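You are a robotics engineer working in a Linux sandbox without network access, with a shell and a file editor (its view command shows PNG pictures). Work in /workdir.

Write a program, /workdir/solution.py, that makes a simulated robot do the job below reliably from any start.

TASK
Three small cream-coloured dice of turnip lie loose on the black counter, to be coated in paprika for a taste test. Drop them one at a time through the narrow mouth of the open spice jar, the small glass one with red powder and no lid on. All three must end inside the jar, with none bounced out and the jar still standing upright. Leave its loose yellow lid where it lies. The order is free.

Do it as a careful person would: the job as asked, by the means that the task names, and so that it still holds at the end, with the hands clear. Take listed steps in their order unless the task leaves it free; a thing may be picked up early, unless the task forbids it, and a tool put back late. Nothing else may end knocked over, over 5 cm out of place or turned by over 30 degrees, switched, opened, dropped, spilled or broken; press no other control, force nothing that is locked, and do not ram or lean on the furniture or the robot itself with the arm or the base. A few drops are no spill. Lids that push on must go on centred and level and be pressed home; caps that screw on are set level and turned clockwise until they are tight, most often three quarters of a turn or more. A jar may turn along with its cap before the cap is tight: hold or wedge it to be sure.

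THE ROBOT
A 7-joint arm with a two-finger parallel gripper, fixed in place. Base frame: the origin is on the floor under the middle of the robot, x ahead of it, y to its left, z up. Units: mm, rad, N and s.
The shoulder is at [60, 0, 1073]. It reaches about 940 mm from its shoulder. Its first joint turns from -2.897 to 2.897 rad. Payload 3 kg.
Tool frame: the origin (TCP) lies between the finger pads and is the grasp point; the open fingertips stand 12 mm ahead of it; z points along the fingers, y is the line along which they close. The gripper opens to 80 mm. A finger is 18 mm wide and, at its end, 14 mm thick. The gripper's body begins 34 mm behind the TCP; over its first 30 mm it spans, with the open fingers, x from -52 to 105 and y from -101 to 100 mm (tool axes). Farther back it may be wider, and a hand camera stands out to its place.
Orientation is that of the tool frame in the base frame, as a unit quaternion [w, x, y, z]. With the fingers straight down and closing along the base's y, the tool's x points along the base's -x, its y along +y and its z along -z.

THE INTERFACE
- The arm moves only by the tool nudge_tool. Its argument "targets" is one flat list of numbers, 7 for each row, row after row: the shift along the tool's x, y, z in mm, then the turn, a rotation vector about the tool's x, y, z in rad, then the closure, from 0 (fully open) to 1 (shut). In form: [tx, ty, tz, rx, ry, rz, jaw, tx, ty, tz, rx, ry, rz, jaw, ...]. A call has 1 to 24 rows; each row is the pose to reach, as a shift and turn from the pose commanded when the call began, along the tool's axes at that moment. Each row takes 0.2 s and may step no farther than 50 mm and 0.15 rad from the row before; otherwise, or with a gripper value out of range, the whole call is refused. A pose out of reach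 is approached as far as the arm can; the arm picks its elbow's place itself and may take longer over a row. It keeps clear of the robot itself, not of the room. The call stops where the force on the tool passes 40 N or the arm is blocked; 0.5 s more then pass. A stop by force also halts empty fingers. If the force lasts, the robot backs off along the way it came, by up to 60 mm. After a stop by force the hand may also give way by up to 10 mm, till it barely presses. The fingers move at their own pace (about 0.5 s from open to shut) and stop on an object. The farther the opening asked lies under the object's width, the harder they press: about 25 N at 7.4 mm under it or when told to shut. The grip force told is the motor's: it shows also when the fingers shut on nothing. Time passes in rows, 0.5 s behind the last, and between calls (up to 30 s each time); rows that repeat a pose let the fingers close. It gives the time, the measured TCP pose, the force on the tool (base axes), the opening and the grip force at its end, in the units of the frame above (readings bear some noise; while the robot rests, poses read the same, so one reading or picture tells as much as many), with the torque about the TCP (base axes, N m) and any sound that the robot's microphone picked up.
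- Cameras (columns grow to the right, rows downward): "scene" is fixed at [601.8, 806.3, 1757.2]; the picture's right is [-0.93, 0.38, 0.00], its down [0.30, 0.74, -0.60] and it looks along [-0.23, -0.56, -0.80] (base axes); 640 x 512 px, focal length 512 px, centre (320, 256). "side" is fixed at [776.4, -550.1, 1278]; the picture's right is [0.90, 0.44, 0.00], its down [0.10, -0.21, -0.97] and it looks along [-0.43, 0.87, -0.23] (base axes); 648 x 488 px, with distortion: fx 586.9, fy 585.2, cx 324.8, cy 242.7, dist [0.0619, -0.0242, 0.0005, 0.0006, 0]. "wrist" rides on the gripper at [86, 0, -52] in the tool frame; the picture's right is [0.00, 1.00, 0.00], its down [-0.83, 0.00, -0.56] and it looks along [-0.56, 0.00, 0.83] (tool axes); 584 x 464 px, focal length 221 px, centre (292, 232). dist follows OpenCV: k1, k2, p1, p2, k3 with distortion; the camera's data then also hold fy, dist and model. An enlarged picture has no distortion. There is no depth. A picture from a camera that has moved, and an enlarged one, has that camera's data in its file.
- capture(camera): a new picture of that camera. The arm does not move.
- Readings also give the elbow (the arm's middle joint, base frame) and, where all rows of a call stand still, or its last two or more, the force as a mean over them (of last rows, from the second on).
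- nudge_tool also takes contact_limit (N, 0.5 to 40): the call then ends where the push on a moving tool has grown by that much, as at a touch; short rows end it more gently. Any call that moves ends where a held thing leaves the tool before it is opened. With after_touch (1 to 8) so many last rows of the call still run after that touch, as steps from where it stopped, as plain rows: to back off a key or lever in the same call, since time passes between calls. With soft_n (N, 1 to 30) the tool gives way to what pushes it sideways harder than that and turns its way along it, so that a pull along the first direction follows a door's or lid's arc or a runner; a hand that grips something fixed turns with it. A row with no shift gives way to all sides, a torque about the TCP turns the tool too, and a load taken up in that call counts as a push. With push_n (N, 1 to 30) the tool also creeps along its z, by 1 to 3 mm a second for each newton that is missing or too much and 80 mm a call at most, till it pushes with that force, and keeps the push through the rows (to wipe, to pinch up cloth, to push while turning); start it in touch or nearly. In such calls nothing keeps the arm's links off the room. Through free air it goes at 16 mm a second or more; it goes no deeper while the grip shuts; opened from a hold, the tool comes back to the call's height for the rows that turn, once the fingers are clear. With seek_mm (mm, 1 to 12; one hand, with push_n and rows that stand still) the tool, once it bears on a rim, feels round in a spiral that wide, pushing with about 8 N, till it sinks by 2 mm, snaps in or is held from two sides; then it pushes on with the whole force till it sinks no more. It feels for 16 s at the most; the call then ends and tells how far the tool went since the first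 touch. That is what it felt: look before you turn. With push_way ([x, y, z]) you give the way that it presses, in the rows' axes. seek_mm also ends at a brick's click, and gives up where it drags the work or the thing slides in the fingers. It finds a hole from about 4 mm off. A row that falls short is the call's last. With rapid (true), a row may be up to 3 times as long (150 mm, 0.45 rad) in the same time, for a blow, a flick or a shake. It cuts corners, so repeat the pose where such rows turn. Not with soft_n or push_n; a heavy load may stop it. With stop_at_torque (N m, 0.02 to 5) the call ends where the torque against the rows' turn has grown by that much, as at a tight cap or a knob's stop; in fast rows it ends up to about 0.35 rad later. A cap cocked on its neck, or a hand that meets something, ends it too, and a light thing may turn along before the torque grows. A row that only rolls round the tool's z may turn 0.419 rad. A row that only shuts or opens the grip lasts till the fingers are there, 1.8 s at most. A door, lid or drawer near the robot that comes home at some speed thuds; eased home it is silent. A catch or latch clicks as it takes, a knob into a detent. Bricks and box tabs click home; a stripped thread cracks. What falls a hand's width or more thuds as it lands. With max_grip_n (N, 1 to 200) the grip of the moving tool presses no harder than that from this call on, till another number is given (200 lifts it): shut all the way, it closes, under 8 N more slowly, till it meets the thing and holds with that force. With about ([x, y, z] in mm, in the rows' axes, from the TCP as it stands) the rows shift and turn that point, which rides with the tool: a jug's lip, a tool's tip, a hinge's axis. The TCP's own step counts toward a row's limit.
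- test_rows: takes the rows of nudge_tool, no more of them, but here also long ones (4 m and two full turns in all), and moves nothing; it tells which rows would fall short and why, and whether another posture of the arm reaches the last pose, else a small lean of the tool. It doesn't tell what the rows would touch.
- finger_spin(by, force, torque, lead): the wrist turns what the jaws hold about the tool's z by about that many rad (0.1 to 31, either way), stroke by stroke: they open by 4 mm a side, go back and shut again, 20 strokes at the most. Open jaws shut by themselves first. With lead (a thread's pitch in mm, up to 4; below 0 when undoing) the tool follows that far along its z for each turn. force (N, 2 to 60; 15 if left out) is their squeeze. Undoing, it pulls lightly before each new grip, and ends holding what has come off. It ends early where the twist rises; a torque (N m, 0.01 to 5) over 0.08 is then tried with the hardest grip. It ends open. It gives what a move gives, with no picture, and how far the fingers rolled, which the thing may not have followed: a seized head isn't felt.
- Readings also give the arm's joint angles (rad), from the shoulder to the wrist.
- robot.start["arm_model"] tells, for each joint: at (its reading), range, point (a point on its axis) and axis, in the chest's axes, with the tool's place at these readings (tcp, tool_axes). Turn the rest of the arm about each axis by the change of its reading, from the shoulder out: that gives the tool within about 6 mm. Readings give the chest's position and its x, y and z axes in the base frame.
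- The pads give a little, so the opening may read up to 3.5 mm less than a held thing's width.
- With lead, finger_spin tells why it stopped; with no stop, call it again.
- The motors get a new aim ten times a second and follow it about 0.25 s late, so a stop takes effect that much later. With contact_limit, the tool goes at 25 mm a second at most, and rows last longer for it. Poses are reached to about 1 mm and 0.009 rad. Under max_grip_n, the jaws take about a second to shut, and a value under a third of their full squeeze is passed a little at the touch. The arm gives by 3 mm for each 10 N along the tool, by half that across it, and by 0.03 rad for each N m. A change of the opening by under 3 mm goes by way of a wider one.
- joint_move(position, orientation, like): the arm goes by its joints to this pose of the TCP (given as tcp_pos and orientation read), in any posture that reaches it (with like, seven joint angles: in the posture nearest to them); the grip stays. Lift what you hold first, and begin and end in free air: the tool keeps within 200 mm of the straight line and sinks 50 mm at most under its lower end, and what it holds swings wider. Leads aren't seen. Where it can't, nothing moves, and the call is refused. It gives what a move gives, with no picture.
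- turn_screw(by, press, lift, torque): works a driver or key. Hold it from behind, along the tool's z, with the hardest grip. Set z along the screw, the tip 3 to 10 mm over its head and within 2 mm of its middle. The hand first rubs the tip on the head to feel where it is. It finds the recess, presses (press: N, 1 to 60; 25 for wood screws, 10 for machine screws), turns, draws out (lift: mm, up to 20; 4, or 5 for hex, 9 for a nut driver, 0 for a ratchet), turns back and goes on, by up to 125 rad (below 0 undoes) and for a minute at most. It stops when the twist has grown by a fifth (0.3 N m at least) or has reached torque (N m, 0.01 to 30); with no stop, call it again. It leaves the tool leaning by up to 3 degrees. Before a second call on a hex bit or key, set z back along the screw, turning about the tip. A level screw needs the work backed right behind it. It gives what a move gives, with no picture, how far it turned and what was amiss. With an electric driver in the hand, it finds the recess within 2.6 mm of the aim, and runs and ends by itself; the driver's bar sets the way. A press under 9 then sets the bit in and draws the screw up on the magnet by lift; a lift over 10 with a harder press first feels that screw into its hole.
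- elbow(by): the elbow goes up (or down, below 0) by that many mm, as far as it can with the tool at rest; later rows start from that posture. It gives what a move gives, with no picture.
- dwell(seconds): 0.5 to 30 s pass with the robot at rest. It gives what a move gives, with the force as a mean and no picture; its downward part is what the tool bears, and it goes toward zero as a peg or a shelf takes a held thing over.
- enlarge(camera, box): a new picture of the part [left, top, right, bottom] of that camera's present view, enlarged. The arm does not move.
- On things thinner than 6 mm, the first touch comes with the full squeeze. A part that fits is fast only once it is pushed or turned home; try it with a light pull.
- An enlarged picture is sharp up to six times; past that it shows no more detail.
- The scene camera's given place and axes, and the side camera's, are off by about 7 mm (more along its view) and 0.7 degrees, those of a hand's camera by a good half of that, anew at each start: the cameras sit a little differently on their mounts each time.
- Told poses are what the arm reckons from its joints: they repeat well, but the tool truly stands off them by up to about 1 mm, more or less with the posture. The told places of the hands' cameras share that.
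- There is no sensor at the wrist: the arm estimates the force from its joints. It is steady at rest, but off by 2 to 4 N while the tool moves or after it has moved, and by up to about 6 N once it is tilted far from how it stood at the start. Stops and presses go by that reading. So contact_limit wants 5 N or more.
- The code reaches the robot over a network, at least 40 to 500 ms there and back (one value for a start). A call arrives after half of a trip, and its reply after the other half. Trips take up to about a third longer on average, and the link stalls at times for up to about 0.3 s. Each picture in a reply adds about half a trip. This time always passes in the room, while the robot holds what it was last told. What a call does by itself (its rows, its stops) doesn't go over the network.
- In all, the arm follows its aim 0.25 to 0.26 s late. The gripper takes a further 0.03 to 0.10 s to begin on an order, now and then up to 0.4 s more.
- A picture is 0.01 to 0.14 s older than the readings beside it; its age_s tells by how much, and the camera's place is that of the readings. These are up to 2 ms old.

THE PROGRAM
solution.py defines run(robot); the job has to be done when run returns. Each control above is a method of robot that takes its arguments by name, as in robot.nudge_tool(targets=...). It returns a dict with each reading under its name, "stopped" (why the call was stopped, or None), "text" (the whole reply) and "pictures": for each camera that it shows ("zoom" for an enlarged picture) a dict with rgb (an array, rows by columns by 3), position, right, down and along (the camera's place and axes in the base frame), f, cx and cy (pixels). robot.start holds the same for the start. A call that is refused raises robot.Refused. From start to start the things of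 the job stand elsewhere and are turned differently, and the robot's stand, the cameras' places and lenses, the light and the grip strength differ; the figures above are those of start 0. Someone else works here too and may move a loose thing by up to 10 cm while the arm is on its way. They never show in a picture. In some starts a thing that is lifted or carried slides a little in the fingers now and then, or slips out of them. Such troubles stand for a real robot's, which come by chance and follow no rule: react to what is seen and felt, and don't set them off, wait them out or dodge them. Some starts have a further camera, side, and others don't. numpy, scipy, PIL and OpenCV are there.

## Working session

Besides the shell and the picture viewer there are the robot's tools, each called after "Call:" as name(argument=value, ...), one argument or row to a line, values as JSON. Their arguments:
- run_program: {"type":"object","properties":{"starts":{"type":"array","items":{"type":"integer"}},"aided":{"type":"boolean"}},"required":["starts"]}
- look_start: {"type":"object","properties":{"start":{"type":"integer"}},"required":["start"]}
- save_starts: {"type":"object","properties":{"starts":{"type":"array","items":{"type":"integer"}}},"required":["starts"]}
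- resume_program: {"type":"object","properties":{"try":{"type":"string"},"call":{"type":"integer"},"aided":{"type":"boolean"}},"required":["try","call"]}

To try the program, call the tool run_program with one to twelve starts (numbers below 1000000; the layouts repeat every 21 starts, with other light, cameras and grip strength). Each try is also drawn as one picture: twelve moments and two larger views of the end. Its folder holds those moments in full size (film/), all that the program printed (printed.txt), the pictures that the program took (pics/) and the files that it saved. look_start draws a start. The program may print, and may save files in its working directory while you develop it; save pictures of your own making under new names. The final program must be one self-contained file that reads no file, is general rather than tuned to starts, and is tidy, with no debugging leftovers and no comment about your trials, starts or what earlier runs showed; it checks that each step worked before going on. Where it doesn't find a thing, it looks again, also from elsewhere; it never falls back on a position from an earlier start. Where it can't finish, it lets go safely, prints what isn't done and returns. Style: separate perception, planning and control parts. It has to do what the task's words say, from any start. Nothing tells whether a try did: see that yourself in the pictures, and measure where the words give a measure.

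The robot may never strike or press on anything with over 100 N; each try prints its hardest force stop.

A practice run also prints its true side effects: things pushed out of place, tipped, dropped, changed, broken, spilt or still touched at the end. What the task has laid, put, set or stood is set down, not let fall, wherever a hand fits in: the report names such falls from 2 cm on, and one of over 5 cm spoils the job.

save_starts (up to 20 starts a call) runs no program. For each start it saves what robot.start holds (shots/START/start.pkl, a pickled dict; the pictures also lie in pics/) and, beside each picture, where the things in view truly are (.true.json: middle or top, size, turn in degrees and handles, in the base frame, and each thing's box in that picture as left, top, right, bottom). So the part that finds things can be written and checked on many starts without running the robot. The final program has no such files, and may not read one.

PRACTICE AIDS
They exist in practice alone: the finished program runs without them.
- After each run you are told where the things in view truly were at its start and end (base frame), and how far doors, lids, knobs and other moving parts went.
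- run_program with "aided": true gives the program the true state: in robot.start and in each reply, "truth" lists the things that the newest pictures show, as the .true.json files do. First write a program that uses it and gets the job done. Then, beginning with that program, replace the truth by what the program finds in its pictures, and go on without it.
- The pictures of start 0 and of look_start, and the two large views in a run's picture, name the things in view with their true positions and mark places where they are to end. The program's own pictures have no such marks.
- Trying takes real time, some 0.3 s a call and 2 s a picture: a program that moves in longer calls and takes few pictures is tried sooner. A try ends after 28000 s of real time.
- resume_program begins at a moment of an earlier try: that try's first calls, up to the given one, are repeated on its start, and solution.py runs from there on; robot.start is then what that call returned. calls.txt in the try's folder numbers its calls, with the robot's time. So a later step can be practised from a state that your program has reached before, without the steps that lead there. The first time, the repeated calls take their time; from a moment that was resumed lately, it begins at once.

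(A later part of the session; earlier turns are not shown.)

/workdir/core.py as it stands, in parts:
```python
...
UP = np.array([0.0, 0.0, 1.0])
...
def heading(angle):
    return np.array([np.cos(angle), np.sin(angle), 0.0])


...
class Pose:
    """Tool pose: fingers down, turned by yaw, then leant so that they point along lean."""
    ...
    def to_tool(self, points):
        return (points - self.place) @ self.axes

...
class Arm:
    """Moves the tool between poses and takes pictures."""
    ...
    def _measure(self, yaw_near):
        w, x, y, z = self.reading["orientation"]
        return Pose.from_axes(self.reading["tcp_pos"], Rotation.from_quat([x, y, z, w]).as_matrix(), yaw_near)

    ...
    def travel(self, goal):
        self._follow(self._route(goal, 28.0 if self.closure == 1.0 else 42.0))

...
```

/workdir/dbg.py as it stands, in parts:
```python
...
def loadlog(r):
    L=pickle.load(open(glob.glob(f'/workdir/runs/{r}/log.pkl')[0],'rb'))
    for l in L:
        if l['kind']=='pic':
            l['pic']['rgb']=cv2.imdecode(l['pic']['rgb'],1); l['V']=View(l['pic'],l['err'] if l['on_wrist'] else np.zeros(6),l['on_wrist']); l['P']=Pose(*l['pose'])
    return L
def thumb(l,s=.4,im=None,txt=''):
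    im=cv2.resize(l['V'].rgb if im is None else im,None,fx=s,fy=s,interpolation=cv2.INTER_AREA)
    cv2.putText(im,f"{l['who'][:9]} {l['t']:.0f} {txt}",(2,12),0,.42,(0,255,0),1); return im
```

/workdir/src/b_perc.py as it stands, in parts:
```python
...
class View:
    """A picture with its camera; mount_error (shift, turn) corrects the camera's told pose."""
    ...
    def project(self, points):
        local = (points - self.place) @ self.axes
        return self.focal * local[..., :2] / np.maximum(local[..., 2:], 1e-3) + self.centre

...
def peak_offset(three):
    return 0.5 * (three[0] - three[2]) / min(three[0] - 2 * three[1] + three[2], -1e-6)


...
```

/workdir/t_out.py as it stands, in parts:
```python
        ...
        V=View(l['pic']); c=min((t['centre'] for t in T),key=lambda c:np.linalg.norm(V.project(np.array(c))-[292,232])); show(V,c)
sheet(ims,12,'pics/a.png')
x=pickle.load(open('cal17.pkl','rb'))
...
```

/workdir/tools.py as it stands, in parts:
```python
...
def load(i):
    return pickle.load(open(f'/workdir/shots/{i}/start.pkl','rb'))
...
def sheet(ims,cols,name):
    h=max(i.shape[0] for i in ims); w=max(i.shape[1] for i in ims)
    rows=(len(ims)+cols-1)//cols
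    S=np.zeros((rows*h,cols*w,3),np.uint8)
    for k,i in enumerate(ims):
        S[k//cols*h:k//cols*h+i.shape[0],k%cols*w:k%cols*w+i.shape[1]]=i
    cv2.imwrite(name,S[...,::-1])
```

```bash
cd /workdir; cat src/e_ctrl.py src/z_debug.py; cat tools.py dbg.py
```

```text
# ======================================================================================
# Control
# ======================================================================================

GRIP_FORCE = 6.0
TOUCH_FORCE = 9.0
MOST_ROUNDS = 14


class Setback(Exception):
    """A step didn't work; the job looks round again and carries on."""


class Arm:
    """Moves the tool between poses and takes pictures."""

    def __init__(self, robot):
        self.robot = robot
        self.reading = robot.start
        self.closure = 0.0
        self.counter_z = COUNTER_Z
        self.mount_error = np.zeros(6)
        self.aim = self._measure(bearing(robot.start["tcp_pos"]) + np.mean(ROLL_RANGE))

    def _measure(self, yaw_near):
        w, x, y, z = self.reading["orientation"]
        return Pose.from_axes(self.reading["tcp_pos"], Rotation.from_quat([x, y, z, w]).as_matrix(), yaw_near)

    @property
    def pose(self):
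        return self._measure(self.aim.yaw)

    @property
    def opening(self):
        return self.reading["gripper_width"]

    def _rows(self, poses):
        rows, last = [], np.zeros(3)
        for pose in poses:
            turn = Rotation.from_matrix(self.aim.axes.T @ pose.axes).as_rotvec()
            if np.linalg.norm(turn - last) > np.pi:
                turn *= 1 - 2 * np.pi / np.linalg.norm(turn)
            last = turn
            rows += [*self.aim.to_tool(pose.place), *turn, self.closure]
        return [float(value) for value in rows]

    def _follow(self, poses, **options):
        """Run poses as rows; the aim is kept in step with what the arm reports."""
        for first in range(0, len(poses), 22):
            part = poses[first:first + 22]
            self.reading = self.robot.nudge_tool(targets=self._rows(part), **options)
            reached = self._measure(self.aim.yaw + (part[-1].yaw - self.aim.yaw) / 2)
            miss = np.linalg.norm(reached.place - part[-1].place)
            if self.reading["stopped"] or miss > 4 or turn_between(reached, part[-1]) > 0.05:
                self.aim = reached
                raise Setback(self.reading["stopped"] or "the arm fell short of a pose")
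            self.aim = part[-1].toward(reached, 0.4)

    @staticmethod
    def _line(start, goal, step):
        length = max(np.linalg.norm(goal.place - start.place) / step, turn_between(start, goal) / 0.13)
        count = int(np.ceil(1.25 * length)) + 1
        speeds = np.minimum(1.0, np.minimum(np.arange(count) + 1, count - np.arange(count)) / (0.2 * count))
        return [start.toward(goal, share) for share in np.cumsum(speeds) / speeds.sum()]

    def _route(self, goal, step):
        """Straight up out of the things on the counter, then over them to the goal."""
        start = lifted_clear(self.aim, self.counter_z)
        rise = self._line(self.aim, start, step) if start.place[2] > self.aim.place[2] + 2 else []
        return rise + [lifted_clear(pose, self.counter_z) for pose in self._line(start, goal, step)]

    def can_reach(self, goal):
        """Whether the arm gets over a pose and then down to it."""
        route = self._route(lifted_clear(goal, self.counter_z), 40.0)
        poses = [route[k] for k in np.linspace(0, len(route) - 1, min(len(route), 20)).astype(int)]
        return "every row is in reach" in self.robot.test_rows(targets=self._rows(poses + [goal]))["text"]

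    def first_reachable(self, options, pose_of=lambda option: option, tries=8):
        return next((option for option in options[:tries] if self.can_reach(pose_of(option))), None)

    def travel(self, goal):
        self._follow(self._route(goal, 28.0 if self.closure == 1.0 else 42.0))

    def shift(self, goal, **options):
        self._follow(self._line(self.aim, goal, 25.0), **options)

    def lower(self, goal):
        """Go down to a pose, stopping at any touch."""
        self.shift(goal, contact_limit=TOUCH_FORCE)

    def settle(self, goal, tolerance=0.6):
        for _ in range(3):
            if np.linalg.norm(self.pose.place - goal.place) < tolerance:
                return
            self._follow([goal] * 2)

    def open_to(self, opening):
        self.closure = float(np.clip(1 - opening / FULL_OPENING, 0.0, 0.99))
        self._follow([self.aim] * 3)

    def grip(self):
        """Shut the fingers gently till they press and rest."""
        self.closure = 1.0
        for _ in range(5):
            before = self.opening
            self._follow([self.aim] * 4, max_grip_n=GRIP_FORCE)
            if self.reading["finger_force"] > 0.5 * GRIP_FORCE and before - self.opening < 1.0:
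                return

    def holds_die(self):
        return self.closure == 1.0 and 9 < self.opening < 30

    def look(self, camera="wrist"):
        return self.view_of(self.robot.capture(camera=camera)["pictures"][camera], camera)

    def view_of(self, picture, camera):
        on_wrist = camera == "wrist"
        return View(picture, self.mount_error if on_wrist else np.zeros(6), on_wrist)

    def look_closely(self, point, half):
        """An enlarged wrist view that spans half mm to each side of a point."""
        lens = self.robot.start["pictures"]["wrist"]
        pose = self.pose
        axes = pose.axes @ CAMERA_AXES
        view = View({**lens, "position": pose.to_base(CAMERA_PLACE), "right": axes[:, 0],
                     "down": axes[:, 1], "along": axes[:, 2]}, self.mount_error)
        size = np.array(view.rgb.shape[1::-1])
        reach = np.clip(half * view.focal * np.linalg.norm(point - view.place) / view.depth(point) ** 2, 38, 200)
        middle = np.clip(view.project(point), reach, size - reach)
        box = [int(value) for value in (*(middle - reach), *(middle + reach))]
        return View(self.robot.enlarge(camera="wrist", box=box)["pictures"]["zoom"], self.mount_error)


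class Job:
    """Looks round, takes a die, drops it in, and so on till the counter is clear."""

    def __init__(self, robot):
        self.arm = Arm(robot)
        self.direction = self.first_direction(robot.start["pictures"])
        self.calibrated = False
        self.jar = None
        self.around = None
        self.level = None  # a pose in which the held die lies as it lay on the counter
        self.inside = 0
        self.failures = []  # places where a try came to nothing
        self.not_dice = []

    def first_direction(self, pictures):
        """Where the start pictures suggest that the things are."""
        views = [self.arm.view_of(pictures[camera], camera) for camera in ("scene", "wrist")]
        jar = find_jar(views[:1], COUNTER_Z)
        if jar is not None:
            return bearing(jar)
        spots = [spot for view in views for spot in pale_spots(view, COUNTER_Z)]
        return bearing(np.median(spots, 0) if spots else self.arm.pose.place)

    # ---- Looking round ----

    def views_from(self, poses):
        views = []
        for pose in poses:
            if in_reach(pose) and self.arm.can_reach(pose):
                self.arm.travel(pose)
                views.append(self.arm.look())
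        return views

    def survey(self, thorough):
        """Find the jar and the dice afresh; returns the dice's places."""
        arm = self.arm
        arm.open_to(FULL_OPENING)
        spread = [-0.4, 0.0, 0.4] if bearing(arm.pose.place) < self.direction else [0.4, 0.0, -0.4]
        poses = survey_poses(self.direction, arm.counter_z, spread)
        if thorough:
            wider = np.linspace(-0.7, 0.7, 5) * np.sign(spread[0])
            poses += survey_poses(self.direction, arm.counter_z, wider, 560.0, 300.0, 0.25)
        views = self.views_from(poses)
        self.jar = find_jar(views, arm.counter_z) if views else None
        if self.jar is None:
            raise Setback("the jar is not in sight")
        self.direction = bearing(self.jar)
        if not self.calibrated:
            views += self.views_from(calibration_poses(self.jar))
            self.calibrate(views)
        self.around = Surroundings(views, self.jar)
        return [place for place in find_dice(views, arm.counter_z) if self.around.inset(place) > -5
                and sum(flat_distance(place, other) < 12 for other in self.not_dice) < 2]

    def calibrate(self, views):
        found = calibrate(views, SHOULDER + 570 * heading(self.direction))
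        if found is None:
            raise Setback("the wrist camera could not be calibrated")
        self.arm.mount_error, self.arm.counter_z = found
        self.calibrated = True
        self.jar = at_height(self.jar, self.arm.counter_z)

    def go_to_see(self, target, toward_eye, most_crowding=np.inf):
        options = viewpoints(target, toward_eye, self.arm.aim, self.around, self.arm.holds_die())
        pose = self.arm.first_reachable([pose for crowd, pose in options if crowd <= most_crowding], tries=4)
        if pose is not None:
            self.arm.travel(pose)
        return pose is not None

    def measure_jar(self):
        """Look down the jar's neck till the camera is over its axis; returns that view."""
        for _ in range(4):
            rim = self.jar + JAR_HEIGHT * UP
            if not self.go_to_see(rim, UP):
                raise Setback("the jar is out of reach")
            view = self.arm.look_closely(rim, 28)
            axis = jar_axis(view, self.jar)
            if axis is None:
                self.find_jar_again()
                continue
            self.jar = axis
            if flat_distance(axis, view.place) < 5:
                return view
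        raise Setback("the jar's mouth could not be measured")

    def find_jar_again(self):
        arm = self.arm
        inward = at_height(SHOULDER + 505 * heading(bearing(self.jar)), arm.counter_z + 260)
        poses = [Pose(inward + side * heading(bearing(self.jar) + np.pi / 2), bearing(self.jar))
                 for side in (-70, 70)]
        views = self.views_from(poses)
        jar = find_jar(views, arm.counter_z) if views else None
        if jar is None:
            raise Setback("the jar is not in sight")
        self.jar = jar

    def study_die(self, place):
        """Outline a die from above and from three sides; returns the sightings and the die."""
        arm, sightings, done = self.arm, [], []
        waiting = [UP] + slant_directions(place, self.jar)
        misses = 0
        while waiting and len(sightings) < 4 and misses < 4:
            gaps = [min([np.linalg.norm(way - other) for other in done], default=0) for way in waiting]
            toward_eye = waiting.pop(int(np.argmax(np.round(gaps, 2))))
            if not self.go_to_see(place, toward_eye, 4.0 if done else np.inf):
                continue
            view = arm.look_closely(place, 26)
            outline = die_outline(view, place)
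            if outline is None:
                misses += 1
                continue
            if not sightings:
                place = outline_centre(view, outline, place[2])
                self.around.add(arm.look())
            sightings.append((view, outline))
            done.append(toward_eye)
        die = carve_die(sightings, place, arm.counter_z) if len(sightings) > 1 else None
        if die is None:
            self.not_dice.append(place)
            raise Setback("a close look shows no die there")
        return sightings, die

    # ---- Handling ----

    def pick(self, place):
        """Take the die near a place; returns its corners in the tool frame."""
        arm = self.arm
        sightings, die = self.study_die(place)
        self.inside = min(self.inside, DICE - 1)
        grasps = plan_grasps(die, self.jar, self.around)
        grasp = arm.first_reachable(grasps, lambda grasp: grasp.pose, tries=20)
        if grasp is None:
            raise Setback("no grasp is in reach and clear")
        print(f"die at {die.centre[:2].round(1)}, {grasp.width:.1f} mm wide")
        arm.travel(lifted_clear(grasp.pose, arm.counter_z))
        arm.open_to(grasp.opening)
        arm.look()
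        arm.lower(grasp.pose)
        arm.settle(grasp.pose)
        arm.look_closely(die.centre, 20)
        arm.grip()
        if not arm.holds_die():
            raise Setback("the fingers shut on nothing")
        arm.look_closely(die.centre, 20)
        self.level = arm.pose
        return self.level.to_tool(die.corners)

    def drop(self, held):
        arm = self.arm
        self.measure_jar()
        release = arm.first_reachable(drop_poses(self.level, held, self.jar, arm.aim))
        if release is None:
            raise Setback("the jar's mouth is out of reach")
        arm.travel(lifted_clear(release, arm.counter_z))
        arm.look()
        arm.look_closely(arm.pose.to_base(held).mean(0), 20)
        if not arm.holds_die():
            raise Setback("the die has left the fingers")
        arm.lower(release)
        arm.settle(release)
        arm.look_closely(arm.pose.to_base(held).mean(0), 20)
        arm.open_to(arm.opening + 12)
        print("heard", arm.reading.get("heard"))
        if not mouth_is_clear(self.measure_jar(), self.jar):
            raise Setback("something lies in the jar's mouth")
        self.inside += 1
        print(f"{self.inside} of {DICE} dice dropped in, jar at {self.jar[:2].round(1)}")

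    def put_down(self):
        """Set the held die on a free place of the counter."""
        arm = self.arm
        poses = [self.level.swung(bearing(spot) - bearing(self.level.place)).at(at_height(spot, self.level.place[2]))
                 for spot in parking_spots(arm.pose.place, self.jar, self.around)[:60]]
        clear = [pose for pose in poses if in_reach(pose) and jar_clearance(
            np.vstack([pose.to_base(hand_points(45.0)), forearm_points(pose)]), self.jar) > 15]
        pose = arm.first_reachable(clear) or self.level
        arm.travel(lifted_clear(pose, arm.counter_z))
        try:
            arm.lower(pose.at(pose.place + 0.5 * UP))
        except Setback:
            pass  # the die has met the counter a little early
        arm.open_to(arm.opening + 2 * JAW_PLAY)

    def make_safe(self):
        """Empty the hand and raise it over the things."""
        arm = self.arm
        for _ in range(3):
            try:
                if arm.holds_die() and self.level is not None:
                    self.put_down()
                arm.shift(lifted_clear(arm.aim, arm.counter_z))
                return
            except Setback as why:
                print(f"setback: {why}")

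    def run(self):
        """Returns whether all dice went in and none is left on the counter."""
        thorough = False
        for _ in range(MOST_ROUNDS):
            place = None
            try:
                places = self.survey(thorough)
                if not places and (thorough or self.inside >= DICE):
                    break
                thorough = not places
                if places:
                    place = min(places, key=lambda p: sum(flat_distance(p, f) < 30 for f in self.failures))
                    self.drop(self.pick(place))
            except Setback as why:
                print(f"setback: {why}")
                thorough = self.jar is None
                if place is not None:
                    self.failures.append(place)
                self.make_safe()
        return self.inside >= DICE


def run(robot):
    job = Job(robot)
    try:
        job.run()
    except robot.Refused as why:
        print(f"the robot refused a call: {why}")
        job.make_safe()
    if job.inside >= DICE:
        print("done: all three dice are in the jar")
    else:
        print(f"not done: only {job.inside} of {DICE} dice are known to be in the jar")


# ---- debugging
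import pickle as _pk, time as _tm
_LOG=[]
def _wrap(cls,name,note):
    f=getattr(cls,name)
    def g(self,*a,**k):
        r=f(self,*a,**k); note(self,r,*a,**k); return r
    setattr(cls,name,g)
def _pic(self,r,*a,**k):
    import sys
    _LOG.append(dict(kind='pic',who=sys._getframe(2).f_code.co_name,zoom=r.focal>300 and r.on_wrist,t=self.reading['t'],
        pic=dict(rgb=cv2.imencode('.png',r.rgb)[1],f=r.focal,cx=r.centre[0]+.5,cy=r.centre[1]+.5,position=r.told_place,right=r.told_axes[:,0],down=r.told_axes[:,1],along=r.told_axes[:,2]),
        on_wrist=r.on_wrist,err=self.mount_error,z=self.counter_z,pose=(self.pose.place,self.pose.yaw,self.pose.lean),w=self.opening,closure=self.closure,args=a))
_wrap(Arm,'look',_pic); _wrap(Arm,'look_closely',_pic)
_wrap(Job,'calibrate',lambda s,r,*a: print('  cal',s.arm.mount_error[:3].round(1),np.degrees(s.arm.mount_error[3:]).round(2),round(s.arm.counter_z,2)))
_wrap(Job,'survey',lambda s,r,*a: print('  survey t',s.arm.reading['t'],'jar',s.jar[:2].round(),[p[:2].round().tolist() for p in r]))
def _st(s,r,*a):
    _LOG.append(dict(kind='die',corners=r[1].corners,faces=r[1].faces,centre=r[1].centre)); print('  views',len(r[0]),'dia',round(2*enclosing_circle(r[1].corners)[1],1),'t',s.arm.reading['t'])
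_wrap(Job,'study_die',_st)
def _gr(s,r):
    p=s.pose; print('  grip w',s.opening,'F',s.reading['finger_force'],'roll',round(np.degrees(p.yaw-bearing(p.place))),'lean',round(np.degrees(-p.lean@heading(p.yaw))),'t',s.reading['t'])
_wrap(Arm,'grip',_gr)
_wrap(Arm,'can_reach',lambda s,r,g: r or print('  unreachable',g.place.round(),round(np.degrees(g.yaw-bearing(g.place))),np.degrees(g.lean).round()))
_run=run
def run(robot):
    try: _run(robot)
    finally: _pk.dump(_LOG,open('log.pkl','wb'))
import pickle,json,glob,numpy as np,cv2
def load(i):
    return pickle.load(open(f'/workdir/shots/{i}/start.pkl','rb'))
def truth(i):
    out=[]
    for f in sorted(glob.glob(f'/workdir/shots/{i}/pics/*.true.json')):
        for t in json.load(open(f))['things']:
            if not any(o['name']==t['name'] and o['centre']==t['centre'] for o in out): out.append(t)
    return out
def sheet(ims,cols,name):
    h=max(i.shape[0] for i in ims); w=max(i.shape[1] for i in ims)
    rows=(len(ims)+cols-1)//cols
    S=np.zeros((rows*h,cols*w,3),np.uint8)
    for k,i in enumerate(ims):
        S[k//cols*h:k//cols*h+i.shape[0],k%cols*w:k%cols*w+i.shape[1]]=i
    cv2.imwrite(name,S[...,::-1])
from tools import *
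import core
from core import *
def loadlog(r):
    L=pickle.load(open(glob.glob(f'/workdir/runs/{r}/log.pkl')[0],'rb'))
    for l in L:
        if l['kind']=='pic':
            l['pic']['rgb']=cv2.imdecode(l['pic']['rgb'],1); l['V']=View(l['pic'],l['err'] if l['on_wrist'] else np.zeros(6),l['on_wrist']); l['P']=Pose(*l['pose'])
    return L
def thumb(l,s=.4,im=None,txt=''):
    im=cv2.resize(l['V'].rgb if im is None else im,None,fx=s,fy=s,interpolation=cv2.INTER_AREA)
    cv2.putText(im,f"{l['who'][:9]} {l['t']:.0f} {txt}",(2,12),0,.42,(0,255,0),1); return im
```

```bash
cd /workdir; diff core.py solution.py | head -90; ls runs; ls runs/009_start17; python3 -c "
import pickle
o=pickle.load(open('runs/009_start17/out.pkl','rb'))
for e in o: print(e['tag'], {k:(v.round(2) if hasattr(v,'round') and v.size<4 else '') for k,v in e.items() if k in('p','rel','jar')}, e['side']['rgb'].shape, round(e['side']['f']))
"
```

```text
1106a1107,1156
> 
> 
> # ---- debugging
> import pickle as _pk, time as _tm
> _LOG=[]
> def _wrap(cls,name,note):
>     f=getattr(cls,name)
>     def g(self,*a,**k):
>         r=f(self,*a,**k); note(self,r,*a,**k); return r
>     setattr(cls,name,g)
> def _pic(self,r,*a,**k):
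>     import sys
>     _LOG.append(dict(kind='pic',who=sys._getframe(2).f_code.co_name,zoom=r.focal>300 and r.on_wrist,t=self.reading['t'],
>         pic=dict(rgb=cv2.imencode('.png',r.rgb)[1],f=r.focal,cx=r.centre[0]+.5,cy=r.centre[1]+.5,position=r.told_place,right=r.told_axes[:,0],down=r.told_axes[:,1],along=r.told_axes[:,2]),
>         on_wrist=r.on_wrist,err=self.mount_error,z=self.counter_z,pose=(self.pose.place,self.pose.yaw,self.pose.lean),w=self.opening,closure=self.closure,args=a))
> _wrap(Arm,'look',_pic); _wrap(Arm,'look_closely',_pic)
> _wrap(Job,'calibrate',lambda s,r,*a: print('  cal',s.arm.mount_error[:3].round(1),np.degrees(s.arm.mount_error[3:]).round(2),round(s.arm.counter_z,2)))
> _wrap(Job,'survey',lambda s,r,*a: print('  survey t',s.arm.reading['t'],'jar',s.jar[:2].round(),[p[:2].round().tolist() for p in r]))
> def _st(s,r,*a):
>     _LOG.append(dict(kind='die',corners=r[1].corners,faces=r[1].faces,centre=r[1].centre)); print('  views',len(r[0]),'dia',round(2*enclosing_circle(r[1].corners)[1],1),'t',s.arm.reading['t'])
> _wrap(Job,'study_die',_st)
> def _gr(s,r):
>     p=s.pose; print('  grip w',s.opening,'F',s.reading['finger_force'],'roll',round(np.degrees(p.yaw-bearing(p.place))),'lean',round(np.degrees(-p.lean@heading(p.yaw))),'t',s.reading['t'])
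> _wrap(Arm,'grip',_gr)
> _wrap(Arm,'can_reach',lambda s,r,g: r or print('  unreachable',g.place.round(),round(np.degrees(g.yaw-bearing(g.place))),np.degrees(g.lean).round()))
> _run=run
> def run(robot):
>     try: _run(robot)
>     finally: _pk.dump(_LOG,open('log.pkl','wb'))
> TIP_OVER_COUNTER=8.0; TIP_OVER_RIM=2.0
> def run(robot):
>     job=Job(robot); arm=job.arm; out=[]
>     T=robot.start['truth']; big=[t for t in T if t['name']=='turnip chunk' and t['size'][0]==22][0]
>     places=job.survey(False); held=job.pick(min(places,key=lambda p:flat_distance(p,big['centre'])))
>     job.measure_jar(); print(job.jar)
>     release=arm.first_reachable(drop_poses(job.level,held,job.jar,arm.aim))
>     def fixed(tag):
>         d=dict(tag=tag,p=arm.pose.place,rel=release.to_tool(arm.pose.place),axes=release.axes,jar=job.jar)
>         for cam in('side','scene'):
>             V=View(robot.start['pictures'][cam],on_wrist=False); c=job.jar+88*UP; u=V.project(c); h=45
>             d[cam]=robot.enlarge(camera=cam,box=[int(u[0]-h),int(u[1]-h),int(u[0]+h),int(u[1]+h)])['pictures']['zoom']
>         d['wrist']=arm.look_closely(release.to_base(held).mean(0)+arm.pose.place-release.place,24).rgb
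>         out.append(d)
>     arm.travel(lifted_clear(release,arm.counter_z)); arm.settle(arm.aim); fixed('above')
>     arm.lower(release.at(release.place+8*UP)); arm.settle(release.at(release.place+8*UP),.3); arm.lower(release); fixed('in')
>     for ax in (0,1):
>         for d in (1,2,3,0,-1,-2,-3,0):
>             g=release.at(release.place+d*release.axes[:,ax]); arm.shift(g); fixed((ax,d))
>     arm.open_to(arm.opening+12); arm.shift(lifted_clear(release,arm.counter_z)); fixed('after')
>     _pk.dump(out,open('out.pkl','wb')); _pk.dump(_LOG,open('log.pkl','wb'))
003_start0
004_start0
005_start0
006_start17
007_start17
008_start10
008_start11
008_start17
009_start17
calls.txt
film
film.png
log.pkl
out.pkl
pics
printed.txt
solution.py
above {'p': array([ 254.8,  537.3, 1042.6]), 'rel': array([  0.82,  -0.18, -17.89]), 'jar': array([256.52, 538.72, 910.68])} (488, 648, 3) 3061
in {'p': array([ 253.9,  538.2, 1025.2]), 'rel': array([-0.3 ,  0.21, -0.49]), 'jar': array([256.52, 538.72, 910.68])} (488, 648, 3) 3061
(0, 1) {'p': array([ 255.1,  537.4, 1024.3]), 'rel': array([ 0.92, -0.58,  0.41]), 'jar': array([256.52, 538.72, 910.68])} (488, 648, 3) 3061
(0, 2) {'p': array([ 255. ,  536.1, 1025.1]), 'rel': array([ 2.07,  0.04, -0.4 ]), 'jar': array([256.52, 538.72, 910.68])} (488, 648, 3) 3061
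(0, 3) {'p': array([ 255.8,  535.4, 1024.1]), 'rel': array([ 3.03, -0.42,  0.6 ]), 'jar': array([256.52, 538.72, 910.68])} (488, 648, 3) 3061
(0, 0) {'p': array([ 254.1,  537.9, 1024.2]), 'rel': array([0.06, 0.14, 0.51]), 'jar': array([256.52, 538.72, 910.68])} (488, 648, 3) 3061
(0, -1) {'p': array([ 253.3,  538.4, 1024.5]), 'rel': array([-0.72,  0.67,  0.22]), 'jar': array([256.52, 538.72, 910.68])} (488, 648, 3) 3061
(0, -2) {'p': array([ 253.4,  539.7, 1025.3]), 'rel': array([-1.87,  0.06, -0.58]), 'jar': array([256.52, 538.72, 910.68])} (488, 648, 3) 3061
(0, -3) {'p': array([ 252.9,  541.1, 1025.2]), 'rel': array([-3.36, -0.04, -0.47]), 'jar': array([256.52, 538.72, 910.68])} (488, 648, 3) 3061
(0, 0) {'p': array([ 254.2,  538.1, 1024.6]), 'rel': array([-0.08, -0.03,  0.11]), 'jar': array([256.52, 538.72, 910.68])} (488, 648, 3) 3061
(1, 1) {'p': array([ 253.6,  537.6, 1024.7]), 'rel': array([0.13, 0.72, 0.02]), 'jar': array([256.52, 538.72, 910.68])} (488, 648, 3) 3061
(1, 2) {'p': array([ 252.5,  537.4, 1024.8]), 'rel': array([-0.13,  1.81, -0.08]), 'jar': array([256.52, 538.72, 910.68])} (488, 648, 3) 3061
(1, 3) {'p': array([ 251.4,  537.2, 1024.7]), 'rel': array([-0.38,  2.89,  0.03]), 'jar': array([256.52, 538.72, 910.68])} (488, 648, 3) 3061
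(1, 0) {'p': array([ 254.4,  537.6, 1024.7]), 'rel': array([ 0.45, -0.01,  0.01]), 'jar': array([256.52, 538.72, 910.68])} (488, 648, 3) 3061
(1, -1) {'p': array([ 254.8,  538.3, 1024.8]), 'rel': array([-0.03, -0.66, -0.09]), 'jar': array([256.52, 538.72, 910.68])} (488, 648, 3) 3061
(1, -2) {'p': array([ 255.3,  539.2, 1024.8]), 'rel': array([-0.65, -1.48, -0.09]), 'jar': array([256.52, 538.72, 910.68])} (488, 648, 3) 3061
(1, -3) {'p': array([ 257. ,  539.1, 1024.6]), 'rel': array([ 0.12, -3.  ,  0.1 ]), 'jar': array([256.52, 538.72, 910.68])} (488, 648, 3) 3061
(1, 0) {'p': array([ 254.3,  538.2, 1024.9]), 'rel': array([-0.14, -0.16, -0.19]), 'jar': array([256.52, 538.72, 910.68])} (488, 648, 3) 3061
after {'p': array([ 254.1,  538.5, 1043.6]), 'rel': array([-5.700e-01, -1.000e-02, -1.889e+01]), 'jar': array([256.52, 538.72, 910.68])} (488, 648, 3) 3061
```

```bash
cd /workdir; cat > t_exp.py <<'E'
from dbg import *
o=pickle.load(open('runs/009_start17/out.pkl','rb'))
ims=[]
for k in (0,1,4,8,12,16):
    e=o[k]
    for c in ('side','scene'):
        im=cv2.resize(e[c]['rgb'][:, 80:568] if c=='side' else e[c]['rgb'],(330,330)); cv2.putText(im,str(e['tag']),(2,14),0,.5,(0,255,0),1); ims.append(im)
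    ims.append(cv2.resize(e['wrist'],(330,330)))
sheet(ims[:9],3,'pics/a.png')
E
python3 t_exp.py
```

```text
(no output)
```

View /workdir/pics/a.png

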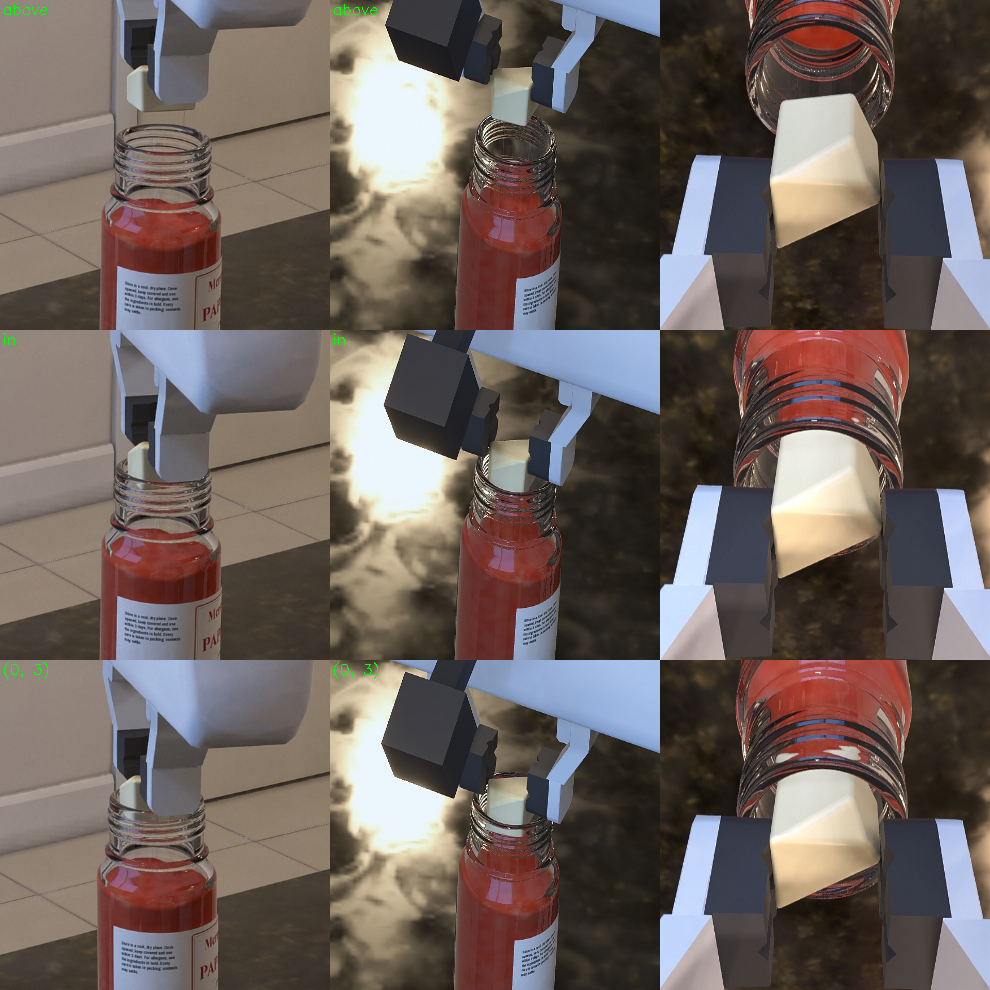

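```bash
cd /workdir; cat > t_exp.py <<'E'
from dbg import *
o=pickle.load(open('runs/009_start17/out.pkl','rb'))
def shift(a,b,box):
    l,t,r,bt=box; A=cv2.cvtColor(a,cv2.COLOR_RGB2GRAY).astype(np.float32); B=cv2.cvtColor(b,cv2.COLOR_RGB2GRAY).astype(np.float32)
    s=25; f=cv2.matchTemplate(B[t-s:bt+s,l-s:r+s],A[t:bt,l:r],cv2.TM_CCOEFF_NORMED); _,m,_,(u,v)=cv2.minMaxLoc(f)
    return np.array([u+peak_offset(f[v,u-1:u+2])-s,v+peak_offset(f[v-1:v+2,u])-s]),m
print(o[0]['scene']['rgb'].shape)
for e in o:
    rows=[];rhs=[];ms=[]
    for c,box in (('side',(260,385,400,455)),('scene',(330,340,440,470))):
        d,m=shift(o[0][c]['rgb'],e[c]['rgb'],box); V=View(e[c],on_wrist=False); p=e['jar']+50*UP
        J=np.stack([V.project(p+e['axes'][:,k])-V.project(p) for k in(0,1)],1); rows.append(J); rhs.append(d); ms.append(round(m,2))
    x=np.linalg.lstsq(np.vstack(rows),np.hstack(rhs),rcond=None)[0]
    print(e['tag'],e['rel'].round(2),'jar moved(at 50mm)',x.round(2),ms)
E
python3 t_exp.py
```

```text
(512, 640, 3)
above [  0.82  -0.18 -17.89] jar moved(at 50mm) [0. 0.] [1.0, 1.0]
in [-0.3   0.21 -0.49] jar moved(at 50mm) [0. 0.] [1.0, 1.0]
(0, 1) [ 0.92 -0.58  0.41] jar moved(at 50mm) [0.15 0.11] [0.98, 0.95]
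(0, 2) [ 2.07  0.04 -0.4 ] jar moved(at 50mm) [0.71 0.64] [0.94, 0.93]
(0, 3) [ 3.03 -0.42  0.6 ] jar moved(at 50mm) [1.1  0.52] [0.94, 0.93]
(0, 0) [0.06 0.14 0.51] jar moved(at 50mm) [0.12 0.07] [0.99, 0.94]
(0, -1) [-0.72  0.67  0.22] jar moved(at 50mm) [0.08 0.02] [0.98, 0.97]
(0, -2) [-1.87  0.06 -0.58] jar moved(at 50mm) [-0.64 -0.11] [0.96, 0.97]
(0, -3) [-3.36 -0.04 -0.47] jar moved(at 50mm) [-1.5  -0.11] [0.92, 0.92]
(0, 0) [-0.08 -0.03  0.11] jar moved(at 50mm) [0.02 0.  ] [1.0, 0.99]
(1, 1) [0.13 0.72 0.02] jar moved(at 50mm) [0.18 0.47] [0.97, 0.96]
(1, 2) [-0.13  1.81 -0.08] jar moved(at 50mm) [0.03 0.85] [0.96, 0.96]
(1, 3) [-0.38  2.89  0.03] jar moved(at 50mm) [-0.57  1.86] [0.95, 0.93]
(1, 0) [ 0.45 -0.01  0.01] jar moved(at 50mm) [0.17 0.19] [0.98, 0.99]
(1, -1) [-0.03 -0.66 -0.09] jar moved(at 50mm) [-0.03  0.03] [1.0, 0.99]
(1, -2) [-0.65 -1.48 -0.09] jar moved(at 50mm) [-0.47 -0.23] [0.98, 0.97]
(1, -3) [ 0.12 -3.    0.1 ] jar moved(at 50mm) [-0.32 -0.82] [0.97, 0.96]
(1, 0) [-0.14 -0.16 -0.19] jar moved(at 50mm) [0.01 0.02] [1.0, 0.99]
after [-5.700e-01 -1.000e-02 -1.889e+01] jar moved(at 50mm) [0.01 0.02] [1.0, 0.99]
```

```bash
cd /workdir; head -40 runs/008_start10/printed.txt | cut -c1-200; grep -n "left the tool" runs/008_start10/calls.txt | cut -c1-250 | head; sed -n 1,3p runs/008_start10/calls.txt | cut -c1-250; python3 -c "
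from dbg import *
L=loadlog('008_start10')
for k,l in enumerate(L[:75]):
    if l['kind']=='pic' and l['who'] in('pick','drop','measure_jar'): print(k,l['who'],round(l['t']),l['zoom'],l['w'],l['P'].place.round())
"
```

```text
  cal [-0.8  1.4  2.3] [-0.15 -0.33  0.14] 909.59
  survey t 31.9 jar [225. 585.] [[312.0, 753.0], [33.0, 777.0], [79.0, 904.0]]
  views 4 dia 26.2 t 48.1
die at [313.2 754.2], 19.8 mm wide
  grip w 18.6 F 7.0 roll 25 lean -10 t 68.5
heard None
setback: the jar's mouth could not be measured
  survey t 144.6 jar [230. 590.] [[33.0, 777.0], [79.0, 905.0]]
  views 4 dia 24.4 t 170.1
die at [ 33.  777.7], 16.3 mm wide
  grip w 15.0 F 7.4 roll 101 lean 0 t 191.3
setback: the jar's mouth could not be measured
  survey t 274.0 jar [230. 590.] [[94.0, 684.0], [79.0, 905.0]]
  views 4 dia 24.5 t 296.7
die at [ 94.5 684.3], 16.1 mm wide
  grip w 15.4 F 4.5 roll 101 lean 0 t 319.8
setback: the jar's mouth could not be measured
  survey t 397.1 jar [230. 590.] [[297.0, 459.0], [79.0, 905.0]]
  views 4 dia 24.5 t 413.5
die at [298.2 459.3], 16.5 mm wide
  grip w 15.4 F 5.0 roll -75 lean 0 t 437.9
setback: the jar's mouth could not be measured
  survey t 511.0 jar [230. 585.] [[93.0, 682.0], [79.0, 905.0]]
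  views 4 dia 24.0 t 533.4
die at [ 79.2 907.4], 19.9 mm wide
  grip w 18.6 F 6.8 roll 157 lean 49 t 553.2
setback: stopped in row 10: the held thing left the tool; the commanded pose is now the measured one
  survey t 619.5 jar [230. 590.] [[94.0, 682.0]]
  views 4 dia 24.4 t 640.1
die at [ 94.1 682.2], 16.4 mm wide
  grip w 15.4 F 7.7 roll 101 lean 0 t 660.9
setback: the jar's mouth could not be measured
  survey t 738.3 jar [230. 585.] [[323.0, 457.0]]
  views 4 dia 24.4 t 756.3
die at [324.  457.4], 16.1 mm wide
  grip w 15.4 F 7.6 roll 105 lean 0 t 775.5
setback: the jar's mouth could not be measured
  survey t 857.4 jar [230. 590.] [[102.0, 684.0]]
  views 4 dia 24.6 t 880.0
die at [103.3 684.6], 16.1 mm wide
1 1.4 s nudge_tool
2 1.8 s test_rows
3 6.2 s nudge_tool
13 pick 58 False 33.6 [ 310.  753. 1043.]
14 pick 64 True 33.6 [310. 753. 927.]
15 pick 68 True 18.6 [310. 753. 927.]
16 measure_jar 74 True 18.6 [ 154.  632. 1068.]
17 drop 77 False 18.6 [ 227.  585. 1043.]
18 drop 77 True 18.6 [ 227.  585. 1043.]
19 drop 82 True 18.6 [ 227.  585. 1026.]
20 measure_jar 86 True 30.7 [ 148.  618. 1067.]
23 measure_jar 99 True 30.7 [ 150.  625. 1068.]
26 measure_jar 112 True 30.7 [ 149.  620. 1067.]
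29 measure_jar 124 True 30.7 [ 150.  624. 1068.]
41 pick 181 False 31.7 [  33.  778. 1042.]
42 pick 187 True 30.1 [ 33. 778. 926.]
43 pick 191 True 15.0 [ 33. 778. 926.]
44 measure_jar 196 True 15.4 [ 144.  599. 1067.]
47 measure_jar 210 True 15.0 [ 145.  603. 1068.]
50 measure_jar 224 True 15.0 [ 149.  620. 1067.]
53 measure_jar 238 True 15.0 [ 144.  604. 1067.]
65 pick 307 False 31.7 [  94.  684. 1042.]
66 pick 315 True 30.1 [ 95. 684. 926.]
67 pick 320 True 15.4 [ 94. 684. 926.]
68 measure_jar 324 True 15.4 [ 144.  599. 1068.]
71 measure_jar 337 True 15.4 [ 159.  638. 1068.]
74 measure_jar 350 True 15.4 [ 160.  639. 1068.]
```

```bash
cd /workdir; python3 -c "
from dbg import *
L=loadlog('008_start10')
S=[l for l in L if l['kind']=='pic' and 525<l['t']<600]
for l in S: print(l['who'],round(l['t']),l['zoom'],l['w'],l['P'].place.round())
sheet([thumb(l,.55) for l in S][:8],4,'pics/a.png')
"; awk '$2>545 && $2<575' runs/008_start10/calls.txt | cut -c1-150
```

```text
study_die 527 True 79.7 [  59.  697. 1045.]
study_die 531 True 79.7 [ 162.  785. 1044.]
study_die 533 True 79.7 [ 114.  715. 1044.]
pick 541 False 34.6 [  78.  905. 1044.]
pick 548 True 34.6 [ 78. 906. 928.]
pick 553 True 18.6 [ 78. 906. 928.]
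measure_jar 561 True 18.6 [ 212.  547. 1045.]
views_from 570 False 18.6 [ 268.  465. 1170.]
views_from 574 False 18.6 [ 134.  505. 1169.]
measure_jar 578 True 18.2 [ 158.  644. 1067.]
views_from 583 False 17.9 [ 266.  466. 1169.]
views_from 586 False 17.6 [ 131.  505. 1170.]
measure_jar 591 True 17.6 [ 160.  639. 1067.]
views_from 596 False 16.6 [ 267.  466. 1170.]
views_from 599 False 16.6 [ 132.  504. 1170.]
348 547.2 s nudge_tool
349 548.4 s nudge_tool
350 548.8 s enlarge
351 551.5 s nudge_tool
352 553.2 s nudge_tool
353 553.5 s enlarge
354 554.0 s test_rows
355 559.2 s nudge_tool
356 560.8 s nudge_tool
357 561.1 s enlarge
358 561.7 s test_rows
359 566.9 s nudge_tool
360 570.5 s nudge_tool
361 570.8 s capture
362 571.3 s test_rows
363 573.7 s nudge_tool
364 574.1 s capture
365 574.9 s test_rows
```

View /workdir/pics/a.png

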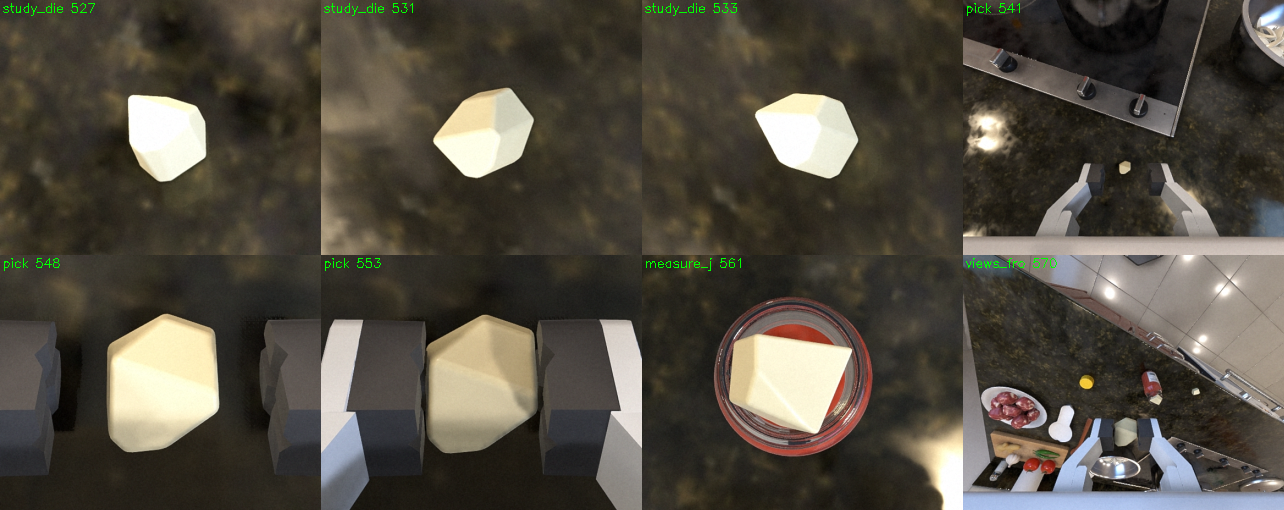

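```bash
cd /workdir; cp core.py solution.py; cat >> solution.py <<'E'

def run(robot):
    arm=Arm(robot); np.set_printoptions(precision=2,suppress=True,linewidth=200)
    for place,yaw in (([256,538,1100.],1.2),([100,640,1100.],2.6)):
        P=Pose(np.array(place),yaw); arm.travel(P); arm.shift(P)
        def nud(rows,**k):
            r=robot.nudge_tool(targets=[float(v) for d in rows for v in (*d,0,0,0,0)],**k); return P.to_tool(np.array(r['tcp_pos']))
        print('still',np.array([nud([(0,0,0)]*2) for _ in range(3)]).ravel())
        for step,n,k in ((1.5,8,{}),(-12,1,{}),(1.5,8,dict(contact_limit=9)),(-12,1,{}),(4,3,{}),(-12,1,{}),(12,1,{}),(-12,1,{})):
            o=np.array([nud([(0,0,step*s) for s in ((.25,.5,.75,1) if abs(step)>3 else (1,))],**k) for _ in range(n)])
            print(step,'x',o[:,0],'y',o[:,1],'z',o[:,2])
        o=np.array([nud([(.2,0,0)]) for _ in range(8)]); print('xs x',o[:,0],'y',o[:,1],'z',o[:,2])
        o=np.array([nud([(0,.2,0)]) for _ in range(8)]); print('ys x',o[:,0],'y',o[:,1],'z',o[:,2])
        arm=Arm.__new__(Arm); arm.robot=robot; arm.reading=robot.dwell(seconds=.5); arm.closure=0.; arm.counter_z=910; arm.aim=arm._measure(yaw)
E
```

```text
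(no output)
```

Call:
run_program(
  starts=[17],
  aided=true,
)

```text
start 17: the program ran to its end; ended at 100 s after 92 calls; force stops 0; side effects: none; picture: runs/010_start17/film.png
truly, at the start (base frame, mm): turnip chunk middle [362.0, 621.0, 918.0], turned 22.0 degrees; paprika jar middle [257.0, 538.0, 960.0], turned -177.0 degrees; turnip chunk middle [346.0, 482.0, 917.0], turned 17.0 degrees; turnip chunk middle [244.0, 428.0, 918.0], turned 168.0 degrees; lid middle [445.0, 445.0, 919.0], turned -45.0 degrees
truly, at the end (base frame, mm): turnip chunk middle [362.0, 621.0, 918.0], turned 22.0 degrees; paprika jar middle [257.0, 538.0, 960.0], turned -177.0 degrees; turnip chunk middle [346.0, 482.0, 917.0], turned 17.0 degrees; turnip chunk middle [244.0, 428.0, 918.0], turned 168.0 degrees; front right knob middle [184.0, 891.0, 930.0], turned to 0.0 degrees (shut 0.0, open 240.0); back right knob middle [106.0, 969.0, 930.0], turned to 0.0 degrees (shut 0.0, open 240.0); oven temperature dial middle [-132.0, 758.0, 816.0], turned to 0.0 degrees (shut 0.0, open 260.0); lid middle [445.0, 445.0, 919.0], turned -45.0 degrees
truly, parts that move: top utensil unit drawer slides from 0 (shut) to 475 (open) mm: 0 at the start, 0 to 0 on the way, 0 at the end; front right knob turns from 0 (shut) to 240 (open) degrees: 0 at the start, 0 to 0 on the way, 0 at the end; back right knob turns from 0 (shut) to 240 (open) degrees: 0 at the start, 0 to 0 on the way, 0 at the end; oven temperature dial turns from 0 (shut) to 260 (open) degrees: 0 at the start, 0 to 0 on the way, 0 at the end
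still [ 0.19 -0.07  0.2   0.19 -0.07  0.2   0.19 -0.07  0.2 ]
1.5 x [ 0.34  0.41  0.41  0.19  0.22  0.32 -0.04  0.34] y [-0.24 -0.05 -0.05 -0.07  0.02 -0.02 -0.09 -0.24] z [ 1.1  3.4  4.2  5.8  7.3  8.8 10.  12.3]
-12 x [0.45] y [0.04] z [-0.3]
1.5 x [ 0.57  0.63  0.61  0.22  0.13  0.06 -0.04 -0.02] y [ 0.1  -0.03  0.19  0.02  0.06 -0.13  0.45  0.22] z [ 1.3  3.3  3.9  5.8  7.8  8.9 10.2 11.6]
-12 x [0.42] y [0.26] z [-0.8]
4 x [0.45 0.52 0.  ] y [0.04 0.23 0.  ] z [ 4.5  7.5 11.9]
-12 x [0.7] y [0.16] z [0.2]
12 x [0.43] y [-0.27] z [11.9]
-12 x [0.17] y [-0.39] z [0.]
xs x [0.3  0.3  0.3  1.36 1.26 1.36 1.26 1.26] y [-0.33 -0.33 -0.33 -0.1  -0.06 -0.1  -0.06 -0.06] z [0.3 0.3 0.3 0.2 0.3 0.3 0.3 0.3]
ys x [1.26 1.36 1.94 1.94 1.94 1.94 1.94 1.94] y [-0.06 -0.1   1.39  1.39  1.39  1.39  1.39  1.39] z [0.3 0.3 0.2 0.3 0.3 0.3 0.3 0.3]
still [-0.55 -0.14 -0.3  -0.55 -0.14 -0.3  -0.55 -0.14 -0.3 ]
1.5 x [ 0.53 -0.39 -0.29 -0.31 -0.31 -0.34 -0.31 -0.22] y [-0.09  0.12  0.29  0.07  0.07  0.21  0.07  0.02] z [ 1.1  2.8  4.1  5.6  7.3  8.8 10.4 11.8]
-12 x [-0.26] y [0.15] z [0.]
1.5 x [-0.41 -0.27 -0.22 -0.41 -0.43 -0.46 -0.39 -0.43] y [-0.1  -0.07  0.02 -0.1   0.26 -0.19  0.12  0.26] z [ 1.6  2.5  4.1  5.6  7.1  8.7 10.1 12.5]
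-12 x [-0.43] y [0.26] z [-0.5]
4 x [-0.57  0.41  0.02] y [0.22 0.1  0.22] z [ 4.1  7.7 11.6]
-12 x [-0.14] y [-0.03] z [-0.5]
12 x [-0.02] y [0.36] z [12.]
-12 x [-0.34] y [0.21] z [0.3]
xs x [-0.48  0.76  0.62  0.62  0.62  0.62  1.89  1.71] y [ 0.17  0.48  0.45  0.45  0.45  0.45 -0.55 -0.45] z [0.2 0.2 0.3 0.3 0.3 0.3 0.1 0.1]
ys x [1.71 1.51 1.6  1.6  1.6  1.6  1.41 1.44] y [-0.45  0.38  0.32  0.32  0.32  0.32  1.37  1.23] z [0.1 0.1 0.3 0.3 0.3 0.3 0.1 0.2]
```

```bash
cd /workdir; python3 -c "
from dbg import *
L=loadlog('008_start11')
S=[l for l in L if l['kind']=='pic' and l['who'] in('pick','drop','measure_jar')]
i=0; out=[]
for l in S[:32]:
    out.append(thumb(l,.33,txt='L%.0f'%np.degrees(-l['P'].lean@heading(l['P'].yaw))))
sheet(out,8,'pics/a.png')
"
```

```text
(no output)
```

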